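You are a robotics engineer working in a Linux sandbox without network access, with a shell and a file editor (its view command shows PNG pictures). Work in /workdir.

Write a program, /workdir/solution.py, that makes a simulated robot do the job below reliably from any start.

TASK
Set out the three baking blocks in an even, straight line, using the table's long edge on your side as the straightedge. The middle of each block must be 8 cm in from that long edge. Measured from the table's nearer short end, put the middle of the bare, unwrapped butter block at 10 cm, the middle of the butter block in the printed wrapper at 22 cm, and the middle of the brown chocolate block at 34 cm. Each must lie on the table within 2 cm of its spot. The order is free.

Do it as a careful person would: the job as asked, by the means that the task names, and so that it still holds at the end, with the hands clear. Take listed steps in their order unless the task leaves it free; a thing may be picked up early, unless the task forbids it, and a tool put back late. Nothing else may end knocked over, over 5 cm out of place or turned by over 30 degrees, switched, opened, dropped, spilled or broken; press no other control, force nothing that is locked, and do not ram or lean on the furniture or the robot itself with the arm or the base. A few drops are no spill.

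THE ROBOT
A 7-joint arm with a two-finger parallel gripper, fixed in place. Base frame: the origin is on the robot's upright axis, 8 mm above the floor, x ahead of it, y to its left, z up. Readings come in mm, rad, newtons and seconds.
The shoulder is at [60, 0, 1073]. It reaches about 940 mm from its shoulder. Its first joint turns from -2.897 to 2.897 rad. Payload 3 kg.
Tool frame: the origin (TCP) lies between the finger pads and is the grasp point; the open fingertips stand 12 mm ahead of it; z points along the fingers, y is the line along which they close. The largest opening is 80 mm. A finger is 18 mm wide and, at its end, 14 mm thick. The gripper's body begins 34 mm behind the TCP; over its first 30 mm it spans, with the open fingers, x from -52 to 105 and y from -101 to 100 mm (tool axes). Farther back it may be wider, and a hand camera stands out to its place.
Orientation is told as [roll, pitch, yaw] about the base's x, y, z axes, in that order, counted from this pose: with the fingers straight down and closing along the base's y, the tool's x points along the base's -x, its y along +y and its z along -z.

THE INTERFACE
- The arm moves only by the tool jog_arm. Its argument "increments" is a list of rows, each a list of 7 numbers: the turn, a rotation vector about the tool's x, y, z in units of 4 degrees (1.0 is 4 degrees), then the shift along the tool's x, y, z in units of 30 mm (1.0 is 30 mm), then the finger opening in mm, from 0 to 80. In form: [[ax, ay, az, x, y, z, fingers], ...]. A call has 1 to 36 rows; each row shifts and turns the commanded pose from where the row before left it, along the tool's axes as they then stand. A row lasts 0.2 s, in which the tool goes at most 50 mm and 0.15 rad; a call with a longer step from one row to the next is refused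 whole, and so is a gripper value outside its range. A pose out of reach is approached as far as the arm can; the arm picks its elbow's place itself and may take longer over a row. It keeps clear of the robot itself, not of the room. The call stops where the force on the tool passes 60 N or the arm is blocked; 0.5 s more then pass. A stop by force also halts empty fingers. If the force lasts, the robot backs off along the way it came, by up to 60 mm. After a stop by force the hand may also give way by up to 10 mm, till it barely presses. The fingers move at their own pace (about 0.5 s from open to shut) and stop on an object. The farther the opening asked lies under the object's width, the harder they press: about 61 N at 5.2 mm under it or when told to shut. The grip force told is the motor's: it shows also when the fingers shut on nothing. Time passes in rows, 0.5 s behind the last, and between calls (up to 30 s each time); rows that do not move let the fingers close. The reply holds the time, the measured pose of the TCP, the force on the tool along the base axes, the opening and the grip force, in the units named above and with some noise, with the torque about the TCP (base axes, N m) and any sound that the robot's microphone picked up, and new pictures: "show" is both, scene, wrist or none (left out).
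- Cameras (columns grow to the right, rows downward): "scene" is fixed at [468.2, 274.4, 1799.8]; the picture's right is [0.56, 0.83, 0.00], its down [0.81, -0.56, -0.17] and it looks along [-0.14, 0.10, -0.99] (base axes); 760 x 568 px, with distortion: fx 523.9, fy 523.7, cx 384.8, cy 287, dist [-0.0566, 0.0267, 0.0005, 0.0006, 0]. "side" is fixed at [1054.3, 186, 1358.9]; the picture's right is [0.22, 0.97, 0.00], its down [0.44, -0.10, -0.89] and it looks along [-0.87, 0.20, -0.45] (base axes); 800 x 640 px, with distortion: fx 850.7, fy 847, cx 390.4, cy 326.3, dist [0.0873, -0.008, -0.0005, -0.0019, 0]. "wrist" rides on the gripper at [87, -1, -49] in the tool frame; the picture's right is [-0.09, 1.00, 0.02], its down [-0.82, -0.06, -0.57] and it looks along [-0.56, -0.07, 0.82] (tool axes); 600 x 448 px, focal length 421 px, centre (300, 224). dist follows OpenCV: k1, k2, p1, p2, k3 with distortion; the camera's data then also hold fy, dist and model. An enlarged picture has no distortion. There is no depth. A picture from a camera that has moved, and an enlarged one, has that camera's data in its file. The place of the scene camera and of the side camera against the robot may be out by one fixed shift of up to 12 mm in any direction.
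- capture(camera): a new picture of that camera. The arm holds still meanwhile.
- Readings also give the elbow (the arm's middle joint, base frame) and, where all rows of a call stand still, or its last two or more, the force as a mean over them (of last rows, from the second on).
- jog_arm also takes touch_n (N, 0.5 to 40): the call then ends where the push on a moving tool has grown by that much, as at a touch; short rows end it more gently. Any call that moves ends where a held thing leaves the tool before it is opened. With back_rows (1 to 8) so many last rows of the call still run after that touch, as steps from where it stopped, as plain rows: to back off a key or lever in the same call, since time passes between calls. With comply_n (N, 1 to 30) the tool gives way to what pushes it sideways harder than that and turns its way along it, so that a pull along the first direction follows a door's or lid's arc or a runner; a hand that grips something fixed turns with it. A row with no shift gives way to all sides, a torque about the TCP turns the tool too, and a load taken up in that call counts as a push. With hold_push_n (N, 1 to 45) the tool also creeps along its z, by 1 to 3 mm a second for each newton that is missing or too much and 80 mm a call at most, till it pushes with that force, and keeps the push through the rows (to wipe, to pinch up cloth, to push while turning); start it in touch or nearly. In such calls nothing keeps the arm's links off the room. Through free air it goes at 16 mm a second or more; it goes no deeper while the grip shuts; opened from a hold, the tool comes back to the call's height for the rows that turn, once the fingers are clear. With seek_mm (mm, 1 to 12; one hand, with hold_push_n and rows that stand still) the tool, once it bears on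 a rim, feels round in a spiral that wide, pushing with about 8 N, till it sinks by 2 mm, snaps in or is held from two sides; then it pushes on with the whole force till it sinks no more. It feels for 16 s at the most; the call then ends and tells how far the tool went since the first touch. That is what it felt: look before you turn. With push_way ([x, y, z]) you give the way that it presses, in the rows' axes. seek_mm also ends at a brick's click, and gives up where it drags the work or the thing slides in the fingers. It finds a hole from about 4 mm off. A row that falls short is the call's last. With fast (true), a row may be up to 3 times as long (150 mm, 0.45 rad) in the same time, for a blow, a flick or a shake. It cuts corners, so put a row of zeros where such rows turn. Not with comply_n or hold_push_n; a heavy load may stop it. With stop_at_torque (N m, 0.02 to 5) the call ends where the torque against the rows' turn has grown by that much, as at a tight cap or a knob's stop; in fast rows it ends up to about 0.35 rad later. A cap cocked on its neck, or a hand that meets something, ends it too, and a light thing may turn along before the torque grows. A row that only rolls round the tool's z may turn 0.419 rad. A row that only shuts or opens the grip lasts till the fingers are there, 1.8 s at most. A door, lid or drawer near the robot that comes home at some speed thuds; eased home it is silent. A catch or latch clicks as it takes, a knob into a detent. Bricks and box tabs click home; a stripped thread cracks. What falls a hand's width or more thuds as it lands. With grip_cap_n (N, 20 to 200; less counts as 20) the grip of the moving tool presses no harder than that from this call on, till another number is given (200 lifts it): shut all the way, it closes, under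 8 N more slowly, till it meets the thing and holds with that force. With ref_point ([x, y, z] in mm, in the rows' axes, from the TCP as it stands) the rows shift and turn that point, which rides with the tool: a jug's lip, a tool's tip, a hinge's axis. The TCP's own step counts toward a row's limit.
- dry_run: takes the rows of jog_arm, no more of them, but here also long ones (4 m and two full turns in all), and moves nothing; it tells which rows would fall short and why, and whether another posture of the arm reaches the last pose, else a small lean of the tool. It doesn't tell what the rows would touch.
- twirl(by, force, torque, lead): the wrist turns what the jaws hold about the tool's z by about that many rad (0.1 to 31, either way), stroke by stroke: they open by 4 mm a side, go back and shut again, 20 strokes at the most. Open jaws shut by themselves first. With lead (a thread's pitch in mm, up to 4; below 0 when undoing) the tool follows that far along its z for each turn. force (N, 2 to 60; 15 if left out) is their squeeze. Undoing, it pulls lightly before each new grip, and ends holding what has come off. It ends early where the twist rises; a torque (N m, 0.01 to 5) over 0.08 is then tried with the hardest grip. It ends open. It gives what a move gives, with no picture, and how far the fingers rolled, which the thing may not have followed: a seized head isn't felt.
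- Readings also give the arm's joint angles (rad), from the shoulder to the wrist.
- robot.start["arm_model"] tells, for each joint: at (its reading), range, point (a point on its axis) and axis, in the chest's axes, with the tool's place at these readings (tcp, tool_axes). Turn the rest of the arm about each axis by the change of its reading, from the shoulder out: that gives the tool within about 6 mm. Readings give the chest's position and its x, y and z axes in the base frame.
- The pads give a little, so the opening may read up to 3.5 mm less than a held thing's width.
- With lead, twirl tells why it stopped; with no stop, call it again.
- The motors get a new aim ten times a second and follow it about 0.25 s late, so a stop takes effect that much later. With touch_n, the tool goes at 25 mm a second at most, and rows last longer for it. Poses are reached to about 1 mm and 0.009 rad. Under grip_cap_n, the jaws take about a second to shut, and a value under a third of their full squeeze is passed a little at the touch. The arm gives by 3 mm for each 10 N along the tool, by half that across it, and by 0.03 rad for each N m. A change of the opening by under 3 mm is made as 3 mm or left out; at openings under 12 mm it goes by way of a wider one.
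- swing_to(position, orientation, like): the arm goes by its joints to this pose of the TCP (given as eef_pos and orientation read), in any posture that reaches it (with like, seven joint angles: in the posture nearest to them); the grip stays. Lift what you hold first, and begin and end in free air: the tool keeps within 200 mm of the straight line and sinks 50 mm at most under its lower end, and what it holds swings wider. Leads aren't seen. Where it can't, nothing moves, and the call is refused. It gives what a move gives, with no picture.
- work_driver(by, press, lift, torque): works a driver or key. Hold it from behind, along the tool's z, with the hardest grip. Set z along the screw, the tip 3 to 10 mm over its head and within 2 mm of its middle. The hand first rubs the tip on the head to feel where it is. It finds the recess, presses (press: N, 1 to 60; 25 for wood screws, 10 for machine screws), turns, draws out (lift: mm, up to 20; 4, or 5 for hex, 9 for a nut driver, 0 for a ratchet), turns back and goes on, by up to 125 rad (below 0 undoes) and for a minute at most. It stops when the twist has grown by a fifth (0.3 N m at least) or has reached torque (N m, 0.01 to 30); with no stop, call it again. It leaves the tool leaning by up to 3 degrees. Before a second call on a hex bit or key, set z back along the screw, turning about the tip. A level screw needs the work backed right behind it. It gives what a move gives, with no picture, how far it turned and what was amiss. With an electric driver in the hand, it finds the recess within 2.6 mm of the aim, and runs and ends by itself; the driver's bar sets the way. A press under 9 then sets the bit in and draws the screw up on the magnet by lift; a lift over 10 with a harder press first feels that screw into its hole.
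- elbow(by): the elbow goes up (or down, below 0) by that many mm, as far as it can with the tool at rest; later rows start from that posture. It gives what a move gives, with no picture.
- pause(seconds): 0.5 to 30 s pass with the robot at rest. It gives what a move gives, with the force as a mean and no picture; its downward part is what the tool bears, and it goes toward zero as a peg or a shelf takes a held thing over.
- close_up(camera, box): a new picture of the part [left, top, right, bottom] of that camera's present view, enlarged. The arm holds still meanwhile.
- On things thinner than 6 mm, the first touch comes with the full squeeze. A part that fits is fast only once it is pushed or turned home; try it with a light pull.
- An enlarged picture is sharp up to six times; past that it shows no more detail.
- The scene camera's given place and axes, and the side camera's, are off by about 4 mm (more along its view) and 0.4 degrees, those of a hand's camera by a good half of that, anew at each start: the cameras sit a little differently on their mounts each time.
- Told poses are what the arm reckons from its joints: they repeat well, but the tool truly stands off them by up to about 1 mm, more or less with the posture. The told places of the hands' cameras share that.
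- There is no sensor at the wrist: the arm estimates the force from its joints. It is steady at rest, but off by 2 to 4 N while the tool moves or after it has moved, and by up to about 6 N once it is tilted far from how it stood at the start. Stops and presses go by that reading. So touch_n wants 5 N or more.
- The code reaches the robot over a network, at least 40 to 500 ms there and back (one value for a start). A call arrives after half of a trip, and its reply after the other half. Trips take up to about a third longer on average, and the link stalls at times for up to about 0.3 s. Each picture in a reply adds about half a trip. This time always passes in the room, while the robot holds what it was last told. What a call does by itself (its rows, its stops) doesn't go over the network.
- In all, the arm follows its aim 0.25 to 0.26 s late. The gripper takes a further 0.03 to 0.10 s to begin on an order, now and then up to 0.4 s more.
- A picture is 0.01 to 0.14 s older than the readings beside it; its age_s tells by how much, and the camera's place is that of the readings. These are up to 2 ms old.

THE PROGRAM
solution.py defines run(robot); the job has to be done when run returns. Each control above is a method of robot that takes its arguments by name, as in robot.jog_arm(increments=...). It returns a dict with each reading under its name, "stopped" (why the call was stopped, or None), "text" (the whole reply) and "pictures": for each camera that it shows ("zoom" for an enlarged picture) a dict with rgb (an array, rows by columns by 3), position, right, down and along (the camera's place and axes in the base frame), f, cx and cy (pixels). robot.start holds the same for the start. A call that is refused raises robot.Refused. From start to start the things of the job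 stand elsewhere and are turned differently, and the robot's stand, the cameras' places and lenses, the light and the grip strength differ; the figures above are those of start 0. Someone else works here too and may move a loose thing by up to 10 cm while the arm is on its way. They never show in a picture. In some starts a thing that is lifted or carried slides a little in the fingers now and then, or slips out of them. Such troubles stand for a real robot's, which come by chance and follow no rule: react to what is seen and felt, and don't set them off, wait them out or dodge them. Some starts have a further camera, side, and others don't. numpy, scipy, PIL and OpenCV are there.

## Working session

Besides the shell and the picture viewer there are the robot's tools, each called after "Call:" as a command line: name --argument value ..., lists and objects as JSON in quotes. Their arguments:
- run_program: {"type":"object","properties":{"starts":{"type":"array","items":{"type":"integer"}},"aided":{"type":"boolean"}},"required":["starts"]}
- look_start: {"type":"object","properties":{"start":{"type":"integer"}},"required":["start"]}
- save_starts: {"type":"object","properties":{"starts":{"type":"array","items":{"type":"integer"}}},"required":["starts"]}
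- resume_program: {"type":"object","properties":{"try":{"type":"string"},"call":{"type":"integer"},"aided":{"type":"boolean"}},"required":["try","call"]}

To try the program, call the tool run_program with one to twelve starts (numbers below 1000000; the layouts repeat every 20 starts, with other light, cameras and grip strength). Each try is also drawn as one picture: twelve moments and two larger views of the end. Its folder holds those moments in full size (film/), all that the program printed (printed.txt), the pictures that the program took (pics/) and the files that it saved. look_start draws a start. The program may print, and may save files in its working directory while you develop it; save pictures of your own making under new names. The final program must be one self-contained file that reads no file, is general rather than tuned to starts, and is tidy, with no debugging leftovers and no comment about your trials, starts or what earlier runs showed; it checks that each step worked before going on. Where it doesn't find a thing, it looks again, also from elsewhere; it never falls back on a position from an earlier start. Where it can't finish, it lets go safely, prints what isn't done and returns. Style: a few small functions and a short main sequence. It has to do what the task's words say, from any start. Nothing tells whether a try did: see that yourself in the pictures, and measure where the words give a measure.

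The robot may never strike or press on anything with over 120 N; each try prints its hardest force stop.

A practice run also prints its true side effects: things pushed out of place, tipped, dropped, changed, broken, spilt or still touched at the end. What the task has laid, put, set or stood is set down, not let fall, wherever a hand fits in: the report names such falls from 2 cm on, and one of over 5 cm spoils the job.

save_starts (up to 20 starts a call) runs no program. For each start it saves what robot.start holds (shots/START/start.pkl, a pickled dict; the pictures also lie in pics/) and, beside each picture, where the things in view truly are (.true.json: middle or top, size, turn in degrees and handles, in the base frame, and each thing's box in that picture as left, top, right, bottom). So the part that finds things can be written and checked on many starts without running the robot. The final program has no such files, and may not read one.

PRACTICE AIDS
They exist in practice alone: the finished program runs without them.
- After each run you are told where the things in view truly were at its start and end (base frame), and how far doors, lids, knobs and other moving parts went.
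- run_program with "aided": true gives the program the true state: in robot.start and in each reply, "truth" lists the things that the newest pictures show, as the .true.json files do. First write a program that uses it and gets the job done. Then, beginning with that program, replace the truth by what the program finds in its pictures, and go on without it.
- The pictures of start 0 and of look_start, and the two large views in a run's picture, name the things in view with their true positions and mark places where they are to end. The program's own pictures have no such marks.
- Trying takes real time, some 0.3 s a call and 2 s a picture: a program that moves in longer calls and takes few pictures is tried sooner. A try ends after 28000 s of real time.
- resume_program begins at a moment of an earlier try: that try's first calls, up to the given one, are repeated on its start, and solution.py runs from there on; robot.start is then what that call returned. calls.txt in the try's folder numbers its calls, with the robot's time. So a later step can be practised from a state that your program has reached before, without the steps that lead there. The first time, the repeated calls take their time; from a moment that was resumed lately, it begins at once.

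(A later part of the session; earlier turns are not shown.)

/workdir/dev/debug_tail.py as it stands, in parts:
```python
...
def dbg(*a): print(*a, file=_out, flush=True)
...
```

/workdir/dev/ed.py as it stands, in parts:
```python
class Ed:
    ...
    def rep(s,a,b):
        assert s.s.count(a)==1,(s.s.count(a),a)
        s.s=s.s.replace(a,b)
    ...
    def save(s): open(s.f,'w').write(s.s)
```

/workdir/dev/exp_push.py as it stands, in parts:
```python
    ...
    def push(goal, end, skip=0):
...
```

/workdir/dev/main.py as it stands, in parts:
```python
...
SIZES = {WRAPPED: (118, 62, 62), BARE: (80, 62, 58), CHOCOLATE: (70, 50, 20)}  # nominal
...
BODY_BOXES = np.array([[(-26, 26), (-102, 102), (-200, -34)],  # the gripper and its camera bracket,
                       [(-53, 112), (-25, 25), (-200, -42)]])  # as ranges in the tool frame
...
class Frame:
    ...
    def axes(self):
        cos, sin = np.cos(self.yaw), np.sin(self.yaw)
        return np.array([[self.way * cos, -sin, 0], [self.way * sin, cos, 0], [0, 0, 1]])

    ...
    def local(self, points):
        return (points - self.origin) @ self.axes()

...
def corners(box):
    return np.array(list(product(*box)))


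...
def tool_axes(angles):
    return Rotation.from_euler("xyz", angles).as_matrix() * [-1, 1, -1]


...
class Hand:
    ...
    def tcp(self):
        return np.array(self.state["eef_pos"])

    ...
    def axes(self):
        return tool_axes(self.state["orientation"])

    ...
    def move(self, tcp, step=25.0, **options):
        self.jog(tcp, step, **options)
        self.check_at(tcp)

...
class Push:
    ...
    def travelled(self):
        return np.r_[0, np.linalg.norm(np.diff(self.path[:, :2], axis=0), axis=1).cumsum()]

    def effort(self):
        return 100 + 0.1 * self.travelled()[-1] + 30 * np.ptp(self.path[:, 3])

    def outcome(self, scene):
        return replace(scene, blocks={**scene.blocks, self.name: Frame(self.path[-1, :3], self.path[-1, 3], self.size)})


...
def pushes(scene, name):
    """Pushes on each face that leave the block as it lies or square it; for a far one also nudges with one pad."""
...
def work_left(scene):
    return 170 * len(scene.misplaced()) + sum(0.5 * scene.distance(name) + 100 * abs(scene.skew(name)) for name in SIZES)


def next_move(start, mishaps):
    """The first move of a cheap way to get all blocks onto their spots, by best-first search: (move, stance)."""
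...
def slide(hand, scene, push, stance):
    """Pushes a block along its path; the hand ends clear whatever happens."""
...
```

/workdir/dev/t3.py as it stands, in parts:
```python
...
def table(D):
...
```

```bash
cd /workdir; cat dev/sim.py dev/sim2.py dev/debug_tail.py dev/ed.py dev/show.py dev/t7.py dev/collect.py
```

```text
import sys,time; sys.path.insert(0,'dev')
from show import *
import main
SC=pickle.load(open('dev/scenes.pkl','rb'))
COL={WRAPPED:(0,220,0),BARE:(0,255,255),CHOCOLATE:(60,110,255)}
N=[0]; _bs=main.best_stance
def bs(*a): N[0]+=1; return _bs(*a)
main.best_stance=bs
def sim(S,rng,label,verbose=True):
    T=S.table; im=np.zeros((260,400,3),np.uint8); px=lambda p:np.int32((T.local(p)[...,:2]+[0,40])/2)
    for p in px(S.clutter): cv2.circle(im,tuple(p),0,(160,160,160))
    cv2.line(im,(0,20),(400,20),(90,90,90)); cv2.putText(im,label,(5,14),0,.45,(255,255,255))
    box=lambda n,b,w=1: cv2.polylines(im,[cv2.convexHull(px(b.solid(0)))],True,COL[n],w)
    for n,b in S.blocks.items(): box(n,b,2)
    out=[]; ok=False; tm=0
    for k in range(18):
        if not S.misplaced(): ok=True; break
        t=time.process_time(); N[0]=0
        try: m,s=next_move(S,[])
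        except Failed: out.append(f'FAIL({N[0]})'); break
        finally: tm=max(tm,time.process_time()-t)
        turn=m.path[-1,3]-m.path[0,3]; L=m.travelled()[-1]
        out.append(f'{m.name[0]}{L:.0f}/{np.degrees(turn):.0f}'+(f'l{np.degrees(s.lean):.0f}' if s.lean else '')+(f'c{s.cost:.0f}' if s.cost else '')+('P' if s.opening==80 else '')+f'({N[0]})')
        S=m.outcome(S); b=S.blocks[m.name]
        b.origin=b.at(rng.normal(0,1),-14*turn*rng.uniform(.5,1.2)+rng.normal(0,.7+L*.008)); b.yaw+=rng.normal(0,.012)-.06*turn
        cv2.polylines(im,[px(m.path[:,:3])],False,COL[m.name]); box(m.name,b); cv2.putText(im,str(k+1),tuple(px(m.path[len(m.path)//2,:3])),0,.4,(255,255,255))
    if verbose or not ok: print(label,'ok' if ok else 'BAD',f'{tm:.0f}s',*out,flush=True)
    return ok,im,len(out),tm
def sheet(ims,f='dev/a.png'):
    ims=ims+[ims[0]*0]*(-len(ims)%4); cv2.imwrite(f,np.vstack([np.hstack(ims[i:i+4]) for i in range(0,len(ims),4)]))
if __name__=='__main__':
    sheet([sim(S,np.random.default_rng(0),r)[1] for r,S in SC.items()])
import sys; sys.path.insert(0,'dev')
from sim import *
bad=[];R=[]
for seed in (range(int(sys.argv[1]),int(sys.argv[2])) if sys.argv[1]!='l' else map(int,sys.argv[2:])):
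    rng=np.random.default_rng(seed); r=list(SC)[seed%len(SC)]; S=SC[r]; n=[WRAPPED,BARE,WRAPPED,BARE,CHOCOLATE][rng.integers(5)]; b=S.blocks[n]
    while True:
        d=rng.uniform(60,100)*heading(rng.uniform(0,6.28)); c=replace(b,origin=b.origin+d,yaw=b.yaw+rng.uniform(-.4,.4)*(seed%2))
        if S.table.local(c.origin)[:2].min()>32 and min(replace(c,origin=b.origin+d*f).outside(S.obstacles(n)).min() for f in (.5,1))>5: break
    ok,im,k,tm=sim(replace(S,blocks={**S.blocks,n:c}),rng,f'{seed} {r}',sys.argv[1]=='l'); R.append((ok,k,tm))
    if not ok or k>8 or sys.argv[1]=='l': bad.append(im)
R=np.array(R); print(R[:,0].mean(),np.bincount(R[:,1].astype(int)),np.percentile(R[:,2],[50,90,100]))
if bad: sheet(bad[:16],f'dev/sim{sys.argv[1]}.png')

# ---- development instrumentation
import pickle, time as _t
np.set_printoptions(precision=1, suppress=True, linewidth=200)
LOG = dict(fit=[], scenes=[], looks=[], calls=[], moves=[])
_NM = {'butter block': WRAPPED, 'opened butter block': BARE, 'chocolate block': CHOCOLATE}
TRUTH = {}
_out = open('debug.txt', 'w')
def dbg(*a): print(*a, file=_out, flush=True)
def _slim(p): return {k: v for k, v in p.items() if k != 'colour'}
class _Spy:
    def __init__(s, r): s.r = r; s.start = r.start; s.Refused = r.Refused
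    def __getattr__(s, n):
        def call(**kw):
            x = getattr(s.r, n)(**kw)
            TRUTH.update({_NM.get(t['name'], t['name']): t for t in x.get('truth', [])})
            if n != 'capture':
                LOG['calls'].append((n, kw, {k: v for k, v in x.items() if k != 'pictures'}))
                dbg('   ' if not x['stopped'] else 'STOP', n, len(kw.get('increments', [])), kw.get('touch_n', ''), x['time'], x['eef_pos'], x['ft_force'], x['opening'], x['finger_force'], x['stopped'], x.get('sound', ''), np.array(x['joint angles']))
            return x
        return call
_fit, _read, _next, _last, _run, _scores = fit_table, read_scene, next_move, check_unmoved, run, block_scores
def fit_table(s, g):
    LOG['fit'].append(([(_slim(p), b) for p, b in s], vars(g)))
    t, e = _fit(s, g); dbg('TABLE', len(s), t.origin, round(np.degrees(t.yaw), 2), e); LOG['table'] = vars(t); return t, e
_S = []
def block_scores(name, pics, steel, points, *a):
    s = _scores(name, pics, steel, points, *a); _S.append(round(float(s.max()), 2))
    if len(pics) == 1:
        LOG['looks'].append((name, _slim(pics[0]), steel, points[65, 65], dict(TRUTH)))
        dbg('LOOK', round(s.max(), 2), round(s[0, 63:68, 63:68].max() / s.max(), 2), points[65, 65, :2] - TRUTH[name]['centre'][:2] if name in TRUTH else '')
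    return s
def read_scene(pics, table):
    t0 = _t.process_time(); _S.clear()
    LOG['scenes'].append([[_slim(p) for p in pics], vars(table), {}, np.zeros((0, 3)), dict(TRUTH)])
    s = _read(pics, table); LOG['scenes'][-1][2:4] = {k: vars(b) for k, b in s.blocks.items()}, s.clutter
    dbg('SCENE', len(pics), _S[:3], *[f"{k[0]} {table.local(b.origin)[:2]} {np.degrees(s.skew(k)):.0f} {b.origin[:2] - TRUTH[k]['centre'][:2] if k in TRUTH else ''}" for k, b in sorted(s.blocks.items())]); return s
def next_move(scene, *a):
    t0 = _t.process_time(); m, s = _next(scene, *a)
    LOG['moves'].append((m.name, m.path, vars(s)))
    dbg('MOVE', round(_t.process_time() - t0, 1), m.name, np.array(list(vars(s).values())), scene.table.local(m.path[-1, :3]), 'turn', round(np.degrees(m.path[-1, 3] - m.path[0, 3])), 'lift', round(np.ptp(m.path[:, 2]))); return m, s
_feel = feel_top
def feel_top(hand, table):
    t = _feel(hand, table); dbg('TOP', t.origin, [v['foot_top_z'][0] for k, v in TRUTH.items() if k in SIZES]); return t
def run(robot):
    try: _run(_Spy(robot))
    finally: pickle.dump(LOG, open('log.pkl', 'wb'))
class Ed:
    def __init__(s,f='/workdir/dev/main.py'): s.f=f; s.s=open(f).read()
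    def rep(s,a,b):
        assert s.s.count(a)==1,(s.s.count(a),a)
        s.s=s.s.replace(a,b)
    def between(s,a,b,new):
        i=s.s.index(a);j=s.s.index(b,i) if b else len(s.s);s.s=s.s[:i]+new+s.s[j:]
    def save(s): open(s.f,'w').write(s.s)
import sys; sys.path.insert(0,'dev')
from t7 import *
def load(run): return pickle.load(open(f'/workdir/runs/{run}/log.pkl','rb'))
def full(p): return dict(prepared(p),clear=p['clear'])
def scene_of(L,k):
    P,T,B,C,tr=L['scenes'][k]; return [full(p) for p in P],Scene(Frame(**T),None,{n:Frame(**b) for n,b in B.items()},C),tr
def draw(P,S,zoom=1.5):
    T=S.table;xs,ys=np.arange(-30,900,2.),np.arange(-40,530,2.);C=T.local(S.clutter)
    c,m=sample_all(P,T.grid(xs,ys,10));im=cv2.cvtColor((np.exp((c[...,0]*m).sum(0)/np.maximum(m.sum(0),1))*.6).astype(np.uint8),8)
    im[((C[:,1]+40)/2).round().astype(int),((C[:,0]+30)/2).round().astype(int)]=cv2.applyColorMap((C[:,2]*2.5).astype(np.uint8)[:,None],cv2.COLORMAP_JET)[:,0]
    im=cv2.resize(im,None,fx=zoom,fy=zoom,interpolation=0)
    for b in S.blocks.values():
        q=(T.local(b.at(np.array([1,1,-1,-1])*b.size[0]/2,np.array([1,-1,-1,1])*b.size[1]/2))[:,:2]+[31,41])/2*zoom
        cv2.polylines(im,[np.int32(q)],True,(255,0,255))
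    return im
if __name__=='__main__':
    P,S,_=scene_of(load(sys.argv[1]),int(sys.argv[2]));im=draw(P,S)
    r=[cv2.resize(p['rgb'][...,::-1],(220,im.shape[0]//2),interpolation=cv2.INTER_AREA) for p in P];r+=[r[0]*0]*(8-len(r))
    cv2.imwrite('dev/a.png',np.hstack([im[:im.shape[0]//2*2],np.vstack([np.hstack(r[:4]),np.hstack(r[4:8])])]))
import sys; sys.path.insert(0,'dev')
from common import *
from main import *
def tf(l):
    t=LAY[l%20]['front work table'];F=Frame(np.array(t['top']),np.radians(t['yaw']+90));return Frame(F.at(-905,-377.5),F.yaw)
def prep(p):
    A=tool_axes(p['euler']); return prepared(p,[p['tcp']+corners(b)@A.T for b in hand_boxes(80)[:4]+[-5,5]])
if __name__=='__main__':
  for s,D in logs():
    e=rough_edge(prepared(D['start']['pictures']['scene']));g=Frame(e.at(-250,0),e.yaw);p=prep(D['edge'][0])
    t,_=fit_table([(p,find_borders(p,g,250))],g)
    def pat(xs,ys):
        c,m=sample(p,tf(s).grid(xs,ys));return np.abs(ndi.gaussian_filter(c[...,0],1.2,order=(0,1))).max(1)*100
    print(s,tf(s).local(t.origin),np.percentile(pat(np.arange(60,120.),np.arange(-50,-12.)),[10,50]),np.percentile(pat(np.arange(60,120.),np.arange(10,60.)),[50,90]))
import numpy as np, pickle, cv2
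from scipy import ndimage as ndi
from scipy.spatial.transform import Rotation as Rot
def project(pic, points):
    d=np.asarray(points,float)-pic['position']
    depth=np.maximum(d@pic['along'],1.0)
    x,y=d@pic['right']/depth,d@pic['down']/depth
    k1,k2,p1,p2,k3=pic.get('dist',np.zeros(5))
    r2=np.minimum(x*x+y*y,1.5)
    g=1+r2*(k1+r2*(k2+r2*k3))
    x,y=x*g+2*p1*x*y+p2*(r2+2*x*x),y*g+p1*(r2+2*y*y)+2*p2*x*y
    return pic['cx']+pic['f']*x,pic['cy']+pic.get('fy',pic['f'])*y
def sample(pic,points):
    c,r=project(pic,points)
    h,w=pic['rgb'].shape[:2]
    im=cv2.remap(pic['rgb'].astype(np.float32),c.astype(np.float32),r.astype(np.float32),cv2.INTER_LINEAR,borderMode=cv2.BORDER_REPLICATE)
    return im,(c>1)&(c<w-2)&(r>1)&(r<h-2)
def rough2(pic,z=900,thr=0.035):
    x,y=np.meshgrid(np.arange(-1100,1100,3.),np.arange(-1100,1100,3.))
    P=np.dstack([x,y,np.full_like(x,z)])
    p=dict(pic,rgb=cv2.GaussianBlur(pic['rgb'],(0,0),.8))
    im,ok=sample(p,P)
    g=np.log(im.mean(2)+30)
    m=ndi.gaussian_gradient_magnitude(g,0.8)
    smooth=ndi.binary_erosion((m<thr)&ok)
    lab,k=ndi.label(smooth)
    rad=np.hypot(x,y)
    wide=ndi.binary_erosion(smooth,iterations=14)&(rad>400)&(rad<800)
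    reg=lab==np.bincount(lab[wide],weights=np.exp(-2*g)[wide],minlength=1).argmax()
    rim=ndi.binary_dilation(reg,iterations=2)&(m>=thr)&ok
    pts,inside=P[rim][:,:2],P[reg][::20,:2]
    def side(a):
        n=np.array([np.cos(a),np.sin(a)])
        d=pts@n
        lim=np.percentile(inside@n,6)
        c=np.arange(lim-80,lim,2.)
        v=(abs(d[d<lim+5][:,None]-c)<4).sum(0)*(c>250)
        return v.max(),c[v.argmax()],a
    return max(side(a) for a in np.radians(np.arange(-180,180,.5)))

DOWN=np.diag([-1.,1,-1])
def axes(e): return Rot.from_euler('xyz',e).as_matrix()@DOWN
def bearing(p): return np.arctan2(p[1],p[0]-60)
def wind(yaw,p):
    lo=bearing(p)-np.radians(135); return lo+(yaw-lo)%(2*np.pi)
def stretch(p,e):
    z=axes(e)[:,2];d=p-207*z-[60,0,1073];a=d@z
    return np.hypot(a,np.linalg.norm(d-a*z)-88)
class Arm:
    def __init__(s,robot): s.robot=robot; s.now=robot.start
    @property
    def pos(s): return np.array(s.now['eef_pos'])
    def move(s,pos,e,fingers=80,**kw):
        p=s.pos;e0=np.array(s.now['orientation']);e0[2]=wind(e0[2],p);e=np.array([e[0],e[1],wind(e[2],pos)])
        n=int(max(np.linalg.norm(pos-p)/45,np.linalg.norm(e-e0)/.14))+1
        rows=[]
        for i in range(n):
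            r,r2=axes(e0+(e-e0)*i/n),axes(e0+(e-e0)*(i+1)/n)
            rows.append([*(Rot.from_matrix(r.T@r2).as_rotvec(degrees=True)/4),*(r.T@(pos-p)/n/30),fingers])
        for k in range(0,n,36):
            s.now=s.robot.jog_arm(increments=np.array(rows[k:k+36]).tolist(),**kw)
        s.log.append((n,np.round(s.pos-pos,1),np.round(Rot.from_matrix(axes(s.now['orientation']).T@axes(e)).as_rotvec(),3),s.now['stopped'],s.now['joint angles'],s.now['ft_force'],s.now['time'],round(stretch(pos,e))))
    def swing(s,pos,e):
        e=[e[0],e[1],wind(e[2],pos)];b=bearing(pos-207*axes(e)[:,2])
        try: s.now=s.robot.swing_to(position=list(map(float,pos)),orientation=list(map(float,e)),like=[float(b),.2,0,1.7,0,1.1,float(b-e[2])])
        except s.robot.Refused as x: print('refused',x)
        s.log.append(('S',np.round(s.pos-pos,1),np.round(Rot.from_matrix(axes(s.now['orientation']).T@axes(e)).as_rotvec(),3),s.now['stopped'],s.now['joint angles'],s.now['ft_force'],s.now['time'],round(stretch(pos,e))))
def run(robot):
    a=Arm(robot);a.log=[]
    w=robot.start['pictures']['wrist']
    R=axes(robot.start['orientation'])
    cp=R.T@(w['position']-a.pos); al=R.T@w['along']; lean=np.arctan2(-al[0],al[2])
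    T={t['name']:t for t in robot.start['truth']}
    z=T['butter block']['foot_top_z'][0]
    D=dict(start=robot.start,edge=[],survey=[],hover=[])
    def snap(key,**kw):
        r=robot.capture(camera='wrist'); T.update({t['name']:t for t in r['truth']})
        D[key].append(dict(r['pictures']['wrist'],truth=dict(T),tcp=a.pos,euler=a.now['orientation'],time=a.now['time'],**kw))
    def view(xy,h,key):
        e=[0,lean,bearing(xy)+np.radians(175)]
        a.swing(np.array([*xy,h])-axes(e)@cp,e);snap(key)
    _,c,b=rough2(robot.start['pictures']['scene']);D['rough']=(c,b)
    n=np.array([np.cos(b),np.sin(b)]);u=np.array([n[1],-n[0]])
    view(c*n-250*u,1250,'edge')
    view(c*n-60*u,1250,'edge')
    o=(c-20)*n-255*u
    for k in range(6): view(o+(100+100*k)*u+(110+120*(k%2))*n,z+450,'survey')
    for k in ['butter block','opened butter block','chocolate block']:
        for h in (140,35):
            t=T[k];p=np.array([*t['centre'][:2],t['foot_top_z'][1]])
            y0=np.radians(t['yaw'])
            opts=[(abs(l)*10+abs(wind(y,p)-bearing(p)-2.5)*.01,l,y) for y in (y0,y0+np.pi) for l in np.radians(np.arange(0,41,5)) if -1.7<wind(y,p)-bearing(p)<3.4 and stretch(p,[0,l,y])<705]
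            _,l,y=min(opts);e=[0,l,y]
            (a.swing if h>50 else a.move)(p-h*axes(e)[:,2]+[0,0,30*l],e);snap('hover',name=k,h=h)
        a.move(a.pos+[0,0,90],e)
    D['moves']=a.log
    for m in a.log:
        if np.abs(m[1]).max()>3 or m[3]: print(m)
    pickle.dump(D,open('log.pkl','wb'))
```

```bash
cd /workdir; cp dev/main.py dev/main_v4.py; python3 - <<'E'
import sys; sys.path.insert(0,'dev')
from ed import Ed
e=Ed()
e.rep('''    def poses(self, path):
        """The TCP's places''','''    def axes(self):
        return tool_axes((0, self.lean, self.yaw))

    def lowest_of_body(self):
        return self.tcp[2] + min((corners(box) @ self.axes()[2]).min() for box in BODY_BOXES)

    def poses(self, path):
        """The TCP's places''')
e.rep('''    return sorted(found, key=lambda stance: stance.cost)''','''    return sorted((stance for stance in found if stance.lowest_of_body() > -size[2]), key=lambda stance: stance.cost)''')
e.rep("(points - stance.tcp) @ tool_axes((0, stance.lean, stance.yaw))","(points - stance.tcp) @ stance.axes()")
e.rep('''def next_move(start, mishaps):
    """The first move of a cheap way to get all blocks onto their spots, by best-first search: (move, stance)."""''','''def next_push(start, mishaps):
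    """The first push of a cheap way to get all blocks onto their spots, by best-first search: (push, stance)."""''')
e.rep('''        for move in (push for name in SIZES for push in pushes(scene, name)):
            total = cost + move.effort()
            heappush(queue, (total + work_left(move.outcome(scene)), next(ticket), total, scene, move, first))''','''        for push in chain.from_iterable(pushes(scene, name) for name in SIZES):
            total = cost + push.effort()
            heappush(queue, (total + work_left(push.outcome(scene)), next(ticket), total, scene, push, first))''')
e.rep("from itertools import count, product","from itertools import chain, count, product")
e.rep('''        move = None
''','''        push = None
''')
e.rep('''            move, stance = next_move(scene, mishaps)
            slide(hand, scene, move, stance)''','''            push, stance = next_push(scene, mishaps)
            slide(hand, scene, push, stance)''')
e.rep('''            if move:
                mishaps.append(stance.poses(move.path)[0][0])''','''            if push:
                mishaps.append(stance.poses(push.path)[0][0])''')
e.rep("Surveys and moves by turns","Surveys and pushes by turns")
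e.save()
E
sed -i 's/next_move/next_push/g' dev/sim.py dev/debug_tail.py
python3 - <<'E'
import re
s=open('/workdir/dev/debug_tail.py').read()
a=s.index("    dbg('MOVE'"); b=s.index("\n",a)
s=s[:a]+"    dbg('MOVE', round(_t.process_time() - t0, 1), m.name, 'yaw', round(np.degrees(s.yaw)), 'lean', round(np.degrees(s.lean)), np.array(s.tcp), s.opening, 'to', scene.table.local(m.path[-1, :3])[:2], 'turn', round(np.degrees(m.path[-1, 3] - m.path[0, 3])), 'len', round(m.travelled()[-1])); return m, s"+s[b:]
open('/workdir/dev/debug_tail.py','w').write(s)
E
OMP_NUM_THREADS=1 python3 dev/sim.py; cat dev/main.py dev/debug_tail.py > solution.py
```

```text
L0 ok 3s b200/30(245) w327/0(243) c45/-0l20c14(221) c110/-0(31) c175/0(3) c23/-1(1)
L1 ok 1s b370/17(80) w332/0(79) c272/0(36) c162/-0(3) c42/1(1)
L2 ok 2s b438/-71l10c17(196) w382/-0(228) b15/-4(168) c277/90l-29c26(127) c191/0(4) c24/5(1)
L3 ok 0s b347/-52c20(10) w317/0(10) b11/-3(9) c254/-91(7) c38/-5(1)
L4 ok 1s b387/34(93) w420/1(89) c150/1(46) c183/0l10c7(3) c42/1(1)
L5 ok 3s b386/-19(229) w323/0(249) c267/0(198) c241/-90l-10c13(22) c79/-5(1)
L6 ok 0s b304/-16(17) c372/-90l-20c14(16) c30/-6(7) w284/0(3) w112/1(1)
L7 ok 2s b309/39(171) c137/0(180) w12/-6c10(92) w45/13(68) w321/0c10(7) w105/-7(1)
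L8 ok 3s b438/38(182) w469/-2(295) b10/2(311) c45/0l20c20(199) c232/1(34) c168/-1(3) c43/-0(1)
L9 ok 4s b344/-52l10c7(427) w231/0(631) b11/-3(490) c90/-33l29c50P(247) c295/0l-29c20(40) c104/31(2) c41/2(1)
L10 ok 1s b435/53(76) w440/0(69) w12/-1(49) b11/3(40) c182/0(38) c168/-1(3) c43/-0(1)
L11 ok 0s b435/16(19) w361/0(18) c252/-91l-10c7(18) c96/-5(1)
L13 ok 0s b284/-15(28) c269/-90(27) c29/-6(9) w348/0(4) w105/1(1)
L17 ok 1s b363/-57(53) w401/0(55) b12/-4(31) c182/-89l-29c26(27) c48/-5(1)
L19 ok 9s b357/65(887) w409/0(884) b47/4(965) c45/-24l-29c26(397) c237/0(43) c125/22l-10c7(5) c40/1(1)
```

Call:
run_program --starts '[9,2,19,15,18,6]' --aided true

```text
start 9: the program ran to its end; ended at 1622 s after 680 calls; force stops 0; side effects: none; picture: runs/026_start9/film.png
truly, at the start (base frame, mm): opened butter block middle [607.0, 492.0, 919.0], turned -83.0 degrees; butter block middle [505.0, 293.0, 921.0], turned -134.0 degrees; chocolate block middle [451.0, 783.0, 900.0], turned -134.0 degrees
truly, at the end (base frame, mm): opened butter block middle [281.0, 560.0, 919.0], turned -134.0 degrees; butter block middle [368.0, 479.0, 921.0], turned -134.0 degrees; chocolate block middle [472.0, 702.0, 900.0], turned 164.0 degrees; steel measuring cup middle [797.0, 335.0, 921.0], turned -12.0 degrees
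Looking again: the hand fell short of its aim (stopped in row 15: the force on the tool changed by as much as was asked; the commanded pose now lies on the row's line, as far along as the tool got).
Looking again: the hand has no room to move the blocks.
Looking again: the hand has no room to move the blocks.
Looking again: the hand has no room to move the blocks.
Looking again: the hand has no room to move the blocks.
Looking again: the hand has no room to move the blocks.
Looking again: the hand has no room to move the blocks.
Looking again: the hand has no room to move the blocks.
Looking again: the hand has no room to move the blocks.
Looking again: the hand has no room to move the blocks.
Looking again: the hand has no room to move the blocks.
Looking again: the hand has no room to move the blocks.
Looking again: the hand has no room to move the blocks.
Looking again: the hand has no room to move the blocks.
Looking again: the hand has no room to move the blocks.
Looking again: the hand has no room to move the blocks.
Looking again: the hand has no room to move the blocks.
Looking again: the hand has no room to move the blocks.
Looking again: the hand has no room to move the blocks.
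Looking again: the hand has no room to move the blocks.
Looking again: the hand has no room to move the blocks.
Looking again: the hand has no room to move the blocks.
Looking again: the hand has no room to move the blocks.
Looking again: the hand has no room to move the blocks.
Looking again: the hand has no room to move the blocks.
Not seen square on its spot: chocolate.

start 2: the program ran to its end; ended at 1075 s after 503 calls; force stops 0; side effects: none; picture: runs/026_start2/film.png
truly, at the start (base frame, mm): opened butter block middle [684.0, 333.0, 919.0], turned -156.0 degrees; butter block middle [681.0, 169.0, 921.0], turned -137.0 degrees; chocolate block middle [578.0, 660.0, 900.0], turned -137.0 degrees
truly, at the end (base frame, mm): opened butter block middle [309.0, 497.0, 919.0], turned 141.0 degrees; butter block middle [390.0, 414.0, 921.0], turned -137.0 degrees; chocolate block middle [473.0, 324.0, 900.0], turned -137.0 degrees; steel measuring cup middle [817.0, 252.0, 921.0], turned -13.0 degrees
Looking again: the bare butter is not where it was.
Looking again: the chocolate is not where it was.
Looking again: the chocolate is not where it was.
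Looking again: the chocolate is not where it was.
Looking again: the chocolate is not where it was.
Looking again: the chocolate is not where it was.
Looking again: the hand has no room to move the blocks.
Looking again: the hand has no room to move the blocks.
All three blocks lie on their spots.

start 19: the program ran to its end; ended at 1931 s after 739 calls; force stops 0; side effects: none; picture: runs/026_start19/film.png
truly, at the start (base frame, mm): opened butter block middle [485.0, 320.0, 912.0], turned 72.0 degrees; front work table top [1055.0, 269.0, 883.0], turned -130.0 degrees; butter block middle [662.0, 224.0, 914.0], turned -130.0 degrees; chocolate block middle [474.0, 701.0, 893.0], turned -130.0 degrees
truly, at the end (base frame, mm): opened butter block middle [248.0, 552.0, 912.0], turned 140.0 degrees; front work table top [1055.0, 269.0, 883.0], turned -130.0 degrees; butter block middle [343.0, 478.0, 914.0], turned -129.0 degrees; chocolate block middle [547.0, 558.0, 893.0], turned -165.0 degrees
Looking again: the hand has no room to move the blocks.
Looking again: the hand has no room to move the blocks.
Looking again: the hand has no room to move the blocks.
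Looking again: the hand has no room to move the blocks.
Looking again: the hand has no room to move the blocks.
Looking again: the hand has no room to move the blocks.
Looking again: the hand has no room to move the blocks.
Looking again: the hand fell short of its aim (stopped in row 14: the force on the tool changed by as much as was asked; the commanded pose now lies on the row's line, as far along as the tool got).
Looking again: the hand has no room to move the blocks.
Looking again: the hand has no room to move the blocks.
Looking again: the hand has no room to move the blocks.
Looking again: the hand has no room to move the blocks.
Looking again: the hand has no room to move the blocks.
Looking again: the hand has no room to move the blocks.
Looking again: the hand has no room to move the blocks.
Looking again: the hand has no room to move the blocks.
Looking again: the hand has no room to move the blocks.
Looking again: the hand has no room to move the blocks.
Looking again: the hand has no room to move the blocks.
Looking again: the chocolate is not where it was.
Looking again: the chocolate is not where it was.
Looking again: the chocolate is not where it was.
Not seen square on its spot: chocolate.

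start 15: the program ran to its end; ended at 581 s after 299 calls; force stops 0; side effects: none; picture: runs/026_start15/film.png
truly, at the start (base frame, mm): opened butter block middle [563.0, 326.0, 918.0], turned -135.0 degrees; butter block middle [635.0, 229.0, 920.0], turned -138.0 degrees; chocolate block middle [493.0, 695.0, 899.0], turned -138.0 degrees
truly, at the end (base frame, mm): opened butter block middle [353.0, 530.0, 918.0], turned -138.0 degrees; butter block middle [433.0, 442.0, 920.0], turned -138.0 degrees; chocolate block middle [514.0, 350.0, 899.0], turned -138.0 degrees; steel measuring cup middle [906.0, 231.0, 919.0], turned -54.0 degrees
All three blocks lie on their spots.

start 18: the program ran to its end; ended at 793 s after 386 calls; force stops 0; side effects: none; picture: runs/026_start18/film.png
truly, at the start (base frame, mm): opened butter block middle [579.0, 524.0, 918.0], turned -36.0 degrees; front work table top [1025.0, 335.0, 889.0], turned -129.0 degrees; butter block middle [537.0, 306.0, 920.0], turned -129.0 degrees; chocolate block middle [294.0, 777.0, 899.0], turned -129.0 degrees
truly, at the end (base frame, mm): opened butter block middle [216.0, 608.0, 918.0], turned -39.0 degrees; front work table top [1025.0, 335.0, 889.0], turned -129.0 degrees; butter block middle [308.0, 533.0, 920.0], turned -129.0 degrees; chocolate block middle [402.0, 455.0, 899.0], turned -129.0 degrees; steel measuring cup middle [757.0, 429.0, 919.0], turned -31.0 degrees
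Leaving out one view of the corner: the table's edge is not in view.
Looking again: the chocolate is not where it was.
Looking again: the chocolate is not where it was.
Looking again: the hand has no room to move the blocks.
Looking again: the hand has no room to move the blocks.
Looking again: the hand has no room to move the blocks.
Looking again: the wrapped butter is not where it was.
Looking again: the hand has no room to move the blocks.
Looking again: the hand has no room to move the blocks.
All three blocks lie on their spots.

start 6: the program ran to its end; ended at 536 s after 289 calls; force stops 0; side effects: none; picture: runs/026_start6/film.png
truly, at the start (base frame, mm): opened butter block middle [538.0, 443.0, 912.0], turned -24.0 degrees; front work table top [1050.0, 228.0, 883.0], turned -131.0 degrees; butter block middle [627.0, 346.0, 914.0], turned -131.0 degrees; chocolate block middle [418.0, 714.0, 893.0], turned -131.0 degrees
truly, at the end (base frame, mm): opened butter block middle [250.0, 527.0, 912.0], turned -40.0 degrees; front work table top [1050.0, 228.0, 883.0], turned -131.0 degrees; butter block middle [341.0, 447.0, 914.0], turned -130.0 degrees; chocolate block middle [432.0, 373.0, 893.0], turned 140.0 degrees; steel measuring cup middle [817.0, 318.0, 914.0], turned -28.0 degrees
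Looking again: the bare butter is not where it was.
Looking again: the chocolate is not where it was.
All three blocks lie on their spots.
```

```bash
cd /workdir; for s in 9 2 19; do echo == $s; grep -v '^    ' runs/026_start$s/debug.txt | cut -c1-220 | awk '/^SCENE/{c++; if(c>2) next} !/^SCENE/{c=0} {print}' | head -48; done
```

```text
== 9
TABLE 1 [153.6 579.1 900. ] 315.68 [ 0. -0.  0.]
TABLE 5 [152.7 573.4 900. ] 315.78 [ 1.3  5.5 -2.9]
STOP jog_arm 36 6 39.3 [337.2, 582.4, 902.3] [-1.9, 1.2, 3.6] 79.9 0.0 stopped in row 32: the force on the tool changed by as much as was asked; the commanded pose now lies on the row's line, as far along as the tool got
STOP jog_arm 27 6 40.6 [337.1, 582.5, 902.3] [-2.6, 0.4, 3.8] 79.9 0.0 stopped in row 3: the force on the tool changed by as much as was asked; the commanded pose now lies on the row's line, as far along as the tool got 
TOP [152.7 573.4 890.3] [890.0, 890.0, 890.0]
SCENE 10 [0.72, 0.7, 0.32] b [382. 258.] -38 [-0.6 -0.1] c [ 66.5 358.5] 0 [-0.6  1. ] w [447.7  45.8] -0 [0.5 0.9]
MOVE 3.1 bare butter yaw 0 lean 0 [-41.3   0.  -23. ] 44 to [100.  80.] turn -52 len 345
LOOK 0.68 1.0 [-0.6 -0.1]
SCENE 10 [0.7, 0.75, 0.32] b [101.  91.] 2 [0.5 1.2] c [ 66.8 358.5] 0 [-0.4  0.8] w [447.5  45.8] -0 [0.3 1.1]
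MOVE 3.8 wrapped butter yaw 0 lean 0 [-41.3   0.  -23. ] 66 to [220.  80.] turn 0 len 231
LOOK 0.38 1.0 [0.3 1.1]
STOP jog_arm 22 6 170.2 [540.8, 259.8, 955.5] [-1.9, -1.6, 0.8] 66.1 0.0 stopped in row 15: the force on the tool changed by as much as was asked; the commanded pose now lies on the row's line, as far along as the tool g
SCENE 10 [0.67, 0.8, 0.23] b [101.   90.2] 4 [-0.   0.6] c [ 66.5 358. ] 0 [-1.   0.6] w [447.3  45.8] 0 [0.1 1.3]
MOVE 4.8 wrapped butter yaw 0 lean 0 [-41.3   0.  -13. ] 66 to [220.  80.] turn 0 len 230
LOOK 0.4 1.0 [0.1 1.3]
SCENE 10 [0.72, 0.81, 0.23] b [101.2  91. ] 3 [0.7 1. ] c [ 66.5 358.5] 0 [-0.6  1. ] w [220.   83.8] 0 [0.8 1. ]
MOVE 19.0 bare butter yaw 0 lean 0 [-50.3   0.  -23. ] 26 to [101.4  80. ] turn -3 len 11
LOOK 0.7 1.0 [0.7 1. ]
SCENE 10 [0.71, 0.81, 0.24] b [101.   80.8] 0 [0.4 0.9] c [ 66.5 358.3] 0 [-0.8  0.8] w [220.2  83.2] -0 [0.6 0.5]
MOVE 8.9 chocolate yaw -90 lean 37 [15. 22. -0.] 80 to [140.3 314.5] turn -61 len 90
LOOK 0.79 1.0 [-0.8  0.8]
SCENE 10 [0.69, 0.79, 0.41] b [101.   80.5] 0 [0.2 0.7] c [139.  314.8] 29 [-0.1  0.1] w [220.   83.2] 0 [0.4 0.7]
SCENE 10 [0.73, 0.75, 0.4] b [101.2  81.2] 0 [0.9 1. ] c [137.9 314.2] 29 [-1.3  0.4] w [220.3  83.8] 0 [1.  0.8]
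== 2
TABLE 1 [183.9 520.9 900. ] 313.14 [0. 0. 0.]
TABLE 5 [180.8 518.9 900. ] 312.95 [-2.2  2.5 -0.5]
STOP jog_arm 36 6 42.0 [367.3, 518.2, 902.9] [1.5, -1.5, 1.9] 79.9 0.0 stopped in row 31: the force on the tool changed by as much as was asked; the commanded pose now lies on the row's line, as far along as the tool got
STOP jog_arm 27 6 43.4 [367.7, 518.1, 902.9] [1.7, -0.8, 1.8] 79.9 0.1 stopped in row 3: the force on the tool changed by as much as was asked; the commanded pose now lies on the row's line, as far along as the tool got 
TOP [180.8 518.9 890.9] [890.0, 890.0, 890.0]
SCENE 10 [0.84, 0.73, 0.51] b [480.2 242.5] -19 [ 1.4 -0.3] c [167.7 387.5] 1 [0.7 0.2] w [598. 128.] 0 [ 1.  -0.6]
MOVE 2.0 bare butter yaw 0 lean 10 [-52.5   0.  -11.6] 26 to [100.  80.] turn -71 len 438
LOOK 0.09 0.27 [ 44.4 -90.3]
SCENE 10 [0.77, 0.64, 0.43] b [384.4 272.4] -20 [1.1 0.2] c [167.5 387.2] 1 [0.3 0.2] w [598.  127.8] 0 [ 0.8 -0.7]
MOVE 0.9 bare butter yaw 0 lean 10 [-52.5   0.  -11.6] 26 to [100.  80.] turn -70 len 363
LOOK 0.92 1.0 [1.1 0.2]
SCENE 10 [0.78, 0.89, 0.44] b [102.  90.] 14 [ 1.2 -0.4] c [167.7 387. ] 1 [ 0.3 -0.2] w [598.2 128. ] 0 [ 1.1 -0.7]
MOVE 2.1 wrapped butter yaw 0 lean 0 [-41.3   0.  -23. ] 66 to [220.  80.] turn 0 len 382
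LOOK 0.49 1.0 [ 1.1 -0.7]
SCENE 10 [0.81, 0.9, 0.44] b [101.7  90.2] 14 [ 1.1 -0.1] c [167.7 387. ] 4 [ 0.3 -0.1] w [220.   82.7] -2 [1.3 0.2]
MOVE 3.3 bare butter yaw 0 lean 0 [-41.3   0.  -23. ] 44 to [103.7  80. ] turn -7 len 10
LOOK 0.71 1.0 [ 1.1 -0.1]
SCENE 10 [0.81, 0.88, 0.43] b [103.5  79.7] 5 [0.7 0.4] c [167.7 387.2] 1 [0.5 0. ] w [220.5  83.2] 0 [2.  0.2]
MOVE 1.3 chocolate yaw 180 lean -29 [-43.5   0.    5.9] 14 to [385.  283.4] turn 89 len 276
LOOK 0.41 0.53 [0.5 0. ]
SCENE 10 [0.78, 0.82, 0.54] b [103.8  79.7] 8 [0.8 0.3] c [167.2 387.7] 0 [0.5 0.7] w [220.5  83. ] 0 [1.8 0.1]
MOVE 1.4 chocolate yaw 180 lean -29 [-43.5   0.    5.9] 14 to [385.  282.9] turn 90 len 277
LOOK 0.39 0.47 [0.5 0.7]
SCENE 10 [0.78, 0.86, 0.52] b [103.6  79.4] 8 [0.5 0.2] c [167.7 387.7] 0 [0.9 0.3] w [220.5  83.2] 0 [2.  0.2]
MOVE 3.0 chocolate yaw 180 lean -29 [-43.5   0.    5.9] 14 to [385.  282.9] turn 90 len 277
LOOK 0.36 0.41 [0.9 0.3]
SCENE 10 [0.81, 0.88, 0.44] b [103.6  79.4] 7 [0.5 0.2] c [167.7 387.5] 0 [0.7 0.2] w [220.  83.] -2 [1.5 0.4]
MOVE 4.2 chocolate yaw 180 lean -29 [-43.5   0.    5.9] 14 to [385.  282.7] turn 90 len 277
LOOK 0.4 0.51 [0.7 0.2]
SCENE 10 [0.78, 0.83, 0.56] b [103.8  79.7] 8 [0.8 0.3] c [167.7 387.7] 0 [0.9 0.3] w [220.5  83.2] 0 [2.  0.2]
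MOVE 16.8 chocolate yaw 180 lean -29 [-43.5   0.    5.9] 14 to [385.  282.9] turn 90 len 277
LOOK 0.38 0.43 [0.9 0.3]
SCENE 10 [0.78, 0.86, 0.52] b [103.8  79.7] 9 [0.9 0.2] c [167.7 387.5] 0 [0.7 0.2] w [220.5  83.5] 0 [2.1 0.4]
SCENE 10 [0.8, 0.89, 0.44] b [103.6  79.4] 9 [0.5 0.2] c [167.7 387.2] 1 [0.5 0. ] w [220.5  83. ] 0 [1.8 0.1]
MOVE 20.4 chocolate yaw 90 lean 29 [ 15.  -12.    5.9] 80 to [123.5 380. ] turn 17 len 45
LOOK 0.87 1.0 [0.5 0. ]
SCENE 10 [0.81, 0.89, 0.42] b [103.8  79.5] 5 [0.7 0.1] c [123.9 379. ] 18 [ 0.6 -0.5] w [220.5  83. ] 0 [1.8 0.1]
SCENE 10 [0.79, 0.83, 0.56] b [103.8  79.7] 8 [0.8 0.3] c [123.9 379.3] 18 [ 0.8 -0.3] w [220.5  83.2] 0 [2.  0.2]
MOVE 2.5 chocolate yaw 0 lean 29 [-46.9   0.   -0.1] 14 to [129.  269.8] turn -18 len 110
LOOK 0.87 1.0 [ 0.8 -0.3]
SCENE 10 [0.78, 0.83, 0.64] b [103.8  79.7] 8 [0.8 0.3] c [126.3 272.2] 0 [1.1 0. ] w [220.5  83.2] 0 [2.  0.2]
MOVE 0.6 chocolate yaw 180 lean 0 [-35.3   0.   -3. ] 34 to [385.  272.2] turn 0 len 259
LOOK 0.74 1.0 [1.1 0. ]
SCENE 10 [0.78, 0.83, 0.65] b [103.8  79.7] 8 [0.8 0.3] c [384.  273.2] 0 [1.4 0. ] w [220.5  83.2] 0 [2.  0.2]
MOVE 0.1 chocolate yaw 180 lean 0 [-45.3   0.   -3. ] 14 to [384.  80.] turn 0 len 193
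LOOK 0.76 1.0 [1.4 0. ]
SCENE 10 [0.77, 0.82, 0.63] b [103.8  79.7] 8 [0.8 0.3] c [383.   82.8] -2 [1.3 0. ] w [220.5  83.5] 0 [2.1 0.4]
MOVE 0.0 chocolate yaw 0 lean 0 [-35.3   0.   -3. ] 34 to [340.   82.8] turn 2 len 43
== 19
TABLE 1 [117.6 554.7 900. ] 320.06 [ 0. -0.  0.]
TABLE 5 [119.3 551.8 900. ] 320.7 [1.6 0.5 2.9]
STOP jog_arm 36 6 44.6 [306.5, 574.8, 895.7] [0.2, 1.1, 1.2] 80.1 0.1 stopped in row 35: the force on the tool changed by as much as was asked; the commanded pose now lies on the row's line, as far along as the tool got 
STOP jog_arm 23 6 46.1 [306.5, 574.8, 895.7] [0.1, 0.6, 4.2] 80.1 0.0 stopped in row 3: the force on the tool changed by as much as was asked; the commanded pose now lies on the row's line, as far along as the tool got  
TOP [119.3 551.8 883.7] [883.0, 883.0, 883.0]
SCENE 10 [0.68, 0.47, 0.74] b [430.5  51.4] 21 [ 0.  -1.1] c [179.8 338.8] 0 [-1.  -0.9] w [628.3  90. ] 0 [ 0.5 -0.5]
MOVE 4.8 bare butter yaw 0 lean 0 [-50.3   0.  -23. ] 26 to [100.  123.5] turn 69 len 361
LOOK 0.66 1.0 [ 0.  -1.1]
SCENE 10 [0.67, 0.77, 0.74] b [102.7 125.2] -36 [ 0.1 -0.3] c [179.5 337.5] 0 [-2.  -1.7] w [628.3  90. ] 0 [ 0.5 -0.5]
MOVE 34.5 wrapped butter yaw 0 lean 0 [-41.3   0.  -23. ] 66 to [220.  80.] turn 0 len 408
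LOOK 0.5 0.92 [ 0.5 -0.5]
SCENE 10 [0.73, 0.66, 0.73] b [103.1 125.1] -36 [ 0.4 -0.6] c [179.8 337.5] 0 [-1.8 -1.9] w [220.2  84. ] 0 [-0.  -0.7]
SCENE 10 [0.72, 0.71, 0.67] b [103.1 124.9] -36 [ 0.3 -0.8] c [181.  337.3] 0 [-1.  -2.9] w [220.   84.2] 0 [-0.1 -0.3]
MOVE 33.5 bare butter yaw 0 lean 0 [-41.3   0.  -23. ] 44 to [87. 80.] turn 32 len 48
LOOK 0.76 1.0 [ 0.3 -0.8]
STOP jog_arm 21 6 728.3 [326.1, 596.2, 943.2] [2.8, 0.7, 0.5] 44.0 0.1 stopped in row 14: the force on the tool changed by as much as was asked; the commanded pose now lies on the row's line, as far along as the tool got
SCENE 10 [0.73, 0.71, 0.73] b [102.8 125.4] -36 [ 0.3 -0.2] c [179.3 337.8] 0 [-2.  -1.4] w [220.2  84.5] 0 [ 0.3 -0.3]
SCENE 10 [0.7, 0.73, 0.73] b [103.1 125.1] -36 [ 0.4 -0.6] c [179.5 337.3] 0 [-2.1 -1.9] w [220.2  84.5] 0 [ 0.3 -0.3]
MOVE 26.9 bare butter yaw 0 lean 0 [-41.3   0.  -13. ] 44 to [87.6 80. ] turn 32 len 48
LOOK 0.75 1.0 [ 0.3 -1.1]
SCENE 10 [0.69, 0.69, 0.67] b [91.2 79.8] -3 [ 0.5 -0.2] c [181. 336.] 0 [-1.8 -3.8] w [219.7  84.2] 1 [-0.2 -0.2]
MOVE 5.2 bare butter yaw 180 lean 0 [-50.3   0.  -23. ] 26 to [100.   79.6] turn 3 len 9
LOOK 0.53 0.98 [ 0.5 -0.2]
SCENE 10 [0.73, 0.75, 0.66] b [100.2  81.2] -1 [ 0.4 -0.8] c [180.8 336.7] -1 [-1.5 -3.1] w [220.   84.2] 1 [-0.1 -0.3]
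MOVE 4.1 chocolate yaw 0 lean 20 [-46.2   0.   -0.6] 14 to [180.7 291.7] turn 1 len 45
LOOK 0.86 1.0 [-1.5 -3.1]
SCENE 10 [0.73, 0.79, 0.74] b [100.2  81.2] -1 [ 0.4 -0.8] c [179.5 290.2] 0 [-1.9 -2.3] w [220.   84.2] 1 [-0.1 -0.3]
MOVE 0.9 chocolate yaw 180 lean 0 [-35.3   0.   -3. ] 34 to [289.5 290.3] turn 0 len 110
LOOK 0.65 1.0 [-1.9 -2.3]
SCENE 10 [0.74, 0.83, 0.68] b [100.5  81.2] -1 [ 0.6 -0.9] c [288.  291.2] 0 [-1.3 -1.2] w [219.7  84.2] 0 [-0.2 -0.2]
MOVE 3.7 chocolate yaw 180 lean 0 [-35.3   0.   -3. ] 34 to [330.1 277.6] turn -36 len 45
LOOK 0.78 1.0 [-1.3 -1.2]
SCENE 10 [0.74, 0.75, 0.74] b [100.5  81.2] -1 [ 0.6 -0.9] c [327.  273.5] -38 [-1.4 -1.6] w [220.   84.2] 1 [-0.1 -0.3]
MOVE 0.2 chocolate yaw 180 lean 0 [-35.3   0.   -3. ] 34 to [355.  80.] turn -52 len 202
LOOK 0.32 0.56 [-1.4 -1.6]
SCENE 10 [0.73, 0.74, 0.73] b [100.5  81.5] -1 [ 0.7 -0.8] c [327.7 273.6] -36 [-0.8 -2. ] w [220.2  84.5] 0 [ 0.3 -0.3]
MOVE 0.2 chocolate yaw 180 lean 0 [-35.3   0.   -3. ] 34 to [357.8  80. ] turn -54 len 203
LOOK 0.31 0.53 [-0.8 -2. ]
SCENE 10 [0.74, 0.81, 0.75] b [100.5  81.2] -1 [ 0.6 -0.9] c [327.6 273.4] -36 [-1.  -2.1] w [220.2  84.2] 0 [ 0.1 -0.5]
MOVE 0.8 chocolate yaw 180 lean 0 [-35.3   0.   -3. ] 34 to [357.6  80. ] turn -54 len 203
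LOOK 0.32 0.56 [-1.  -2.1]
SCENE 10 [0.71, 0.74, 0.74] b [100.5  81.5] -1 [ 0.7 -0.8] c [326.8 273.6] -36 [-1.4 -1.4] w [219.8  84.5] 0 [-0.1  0. ]
```

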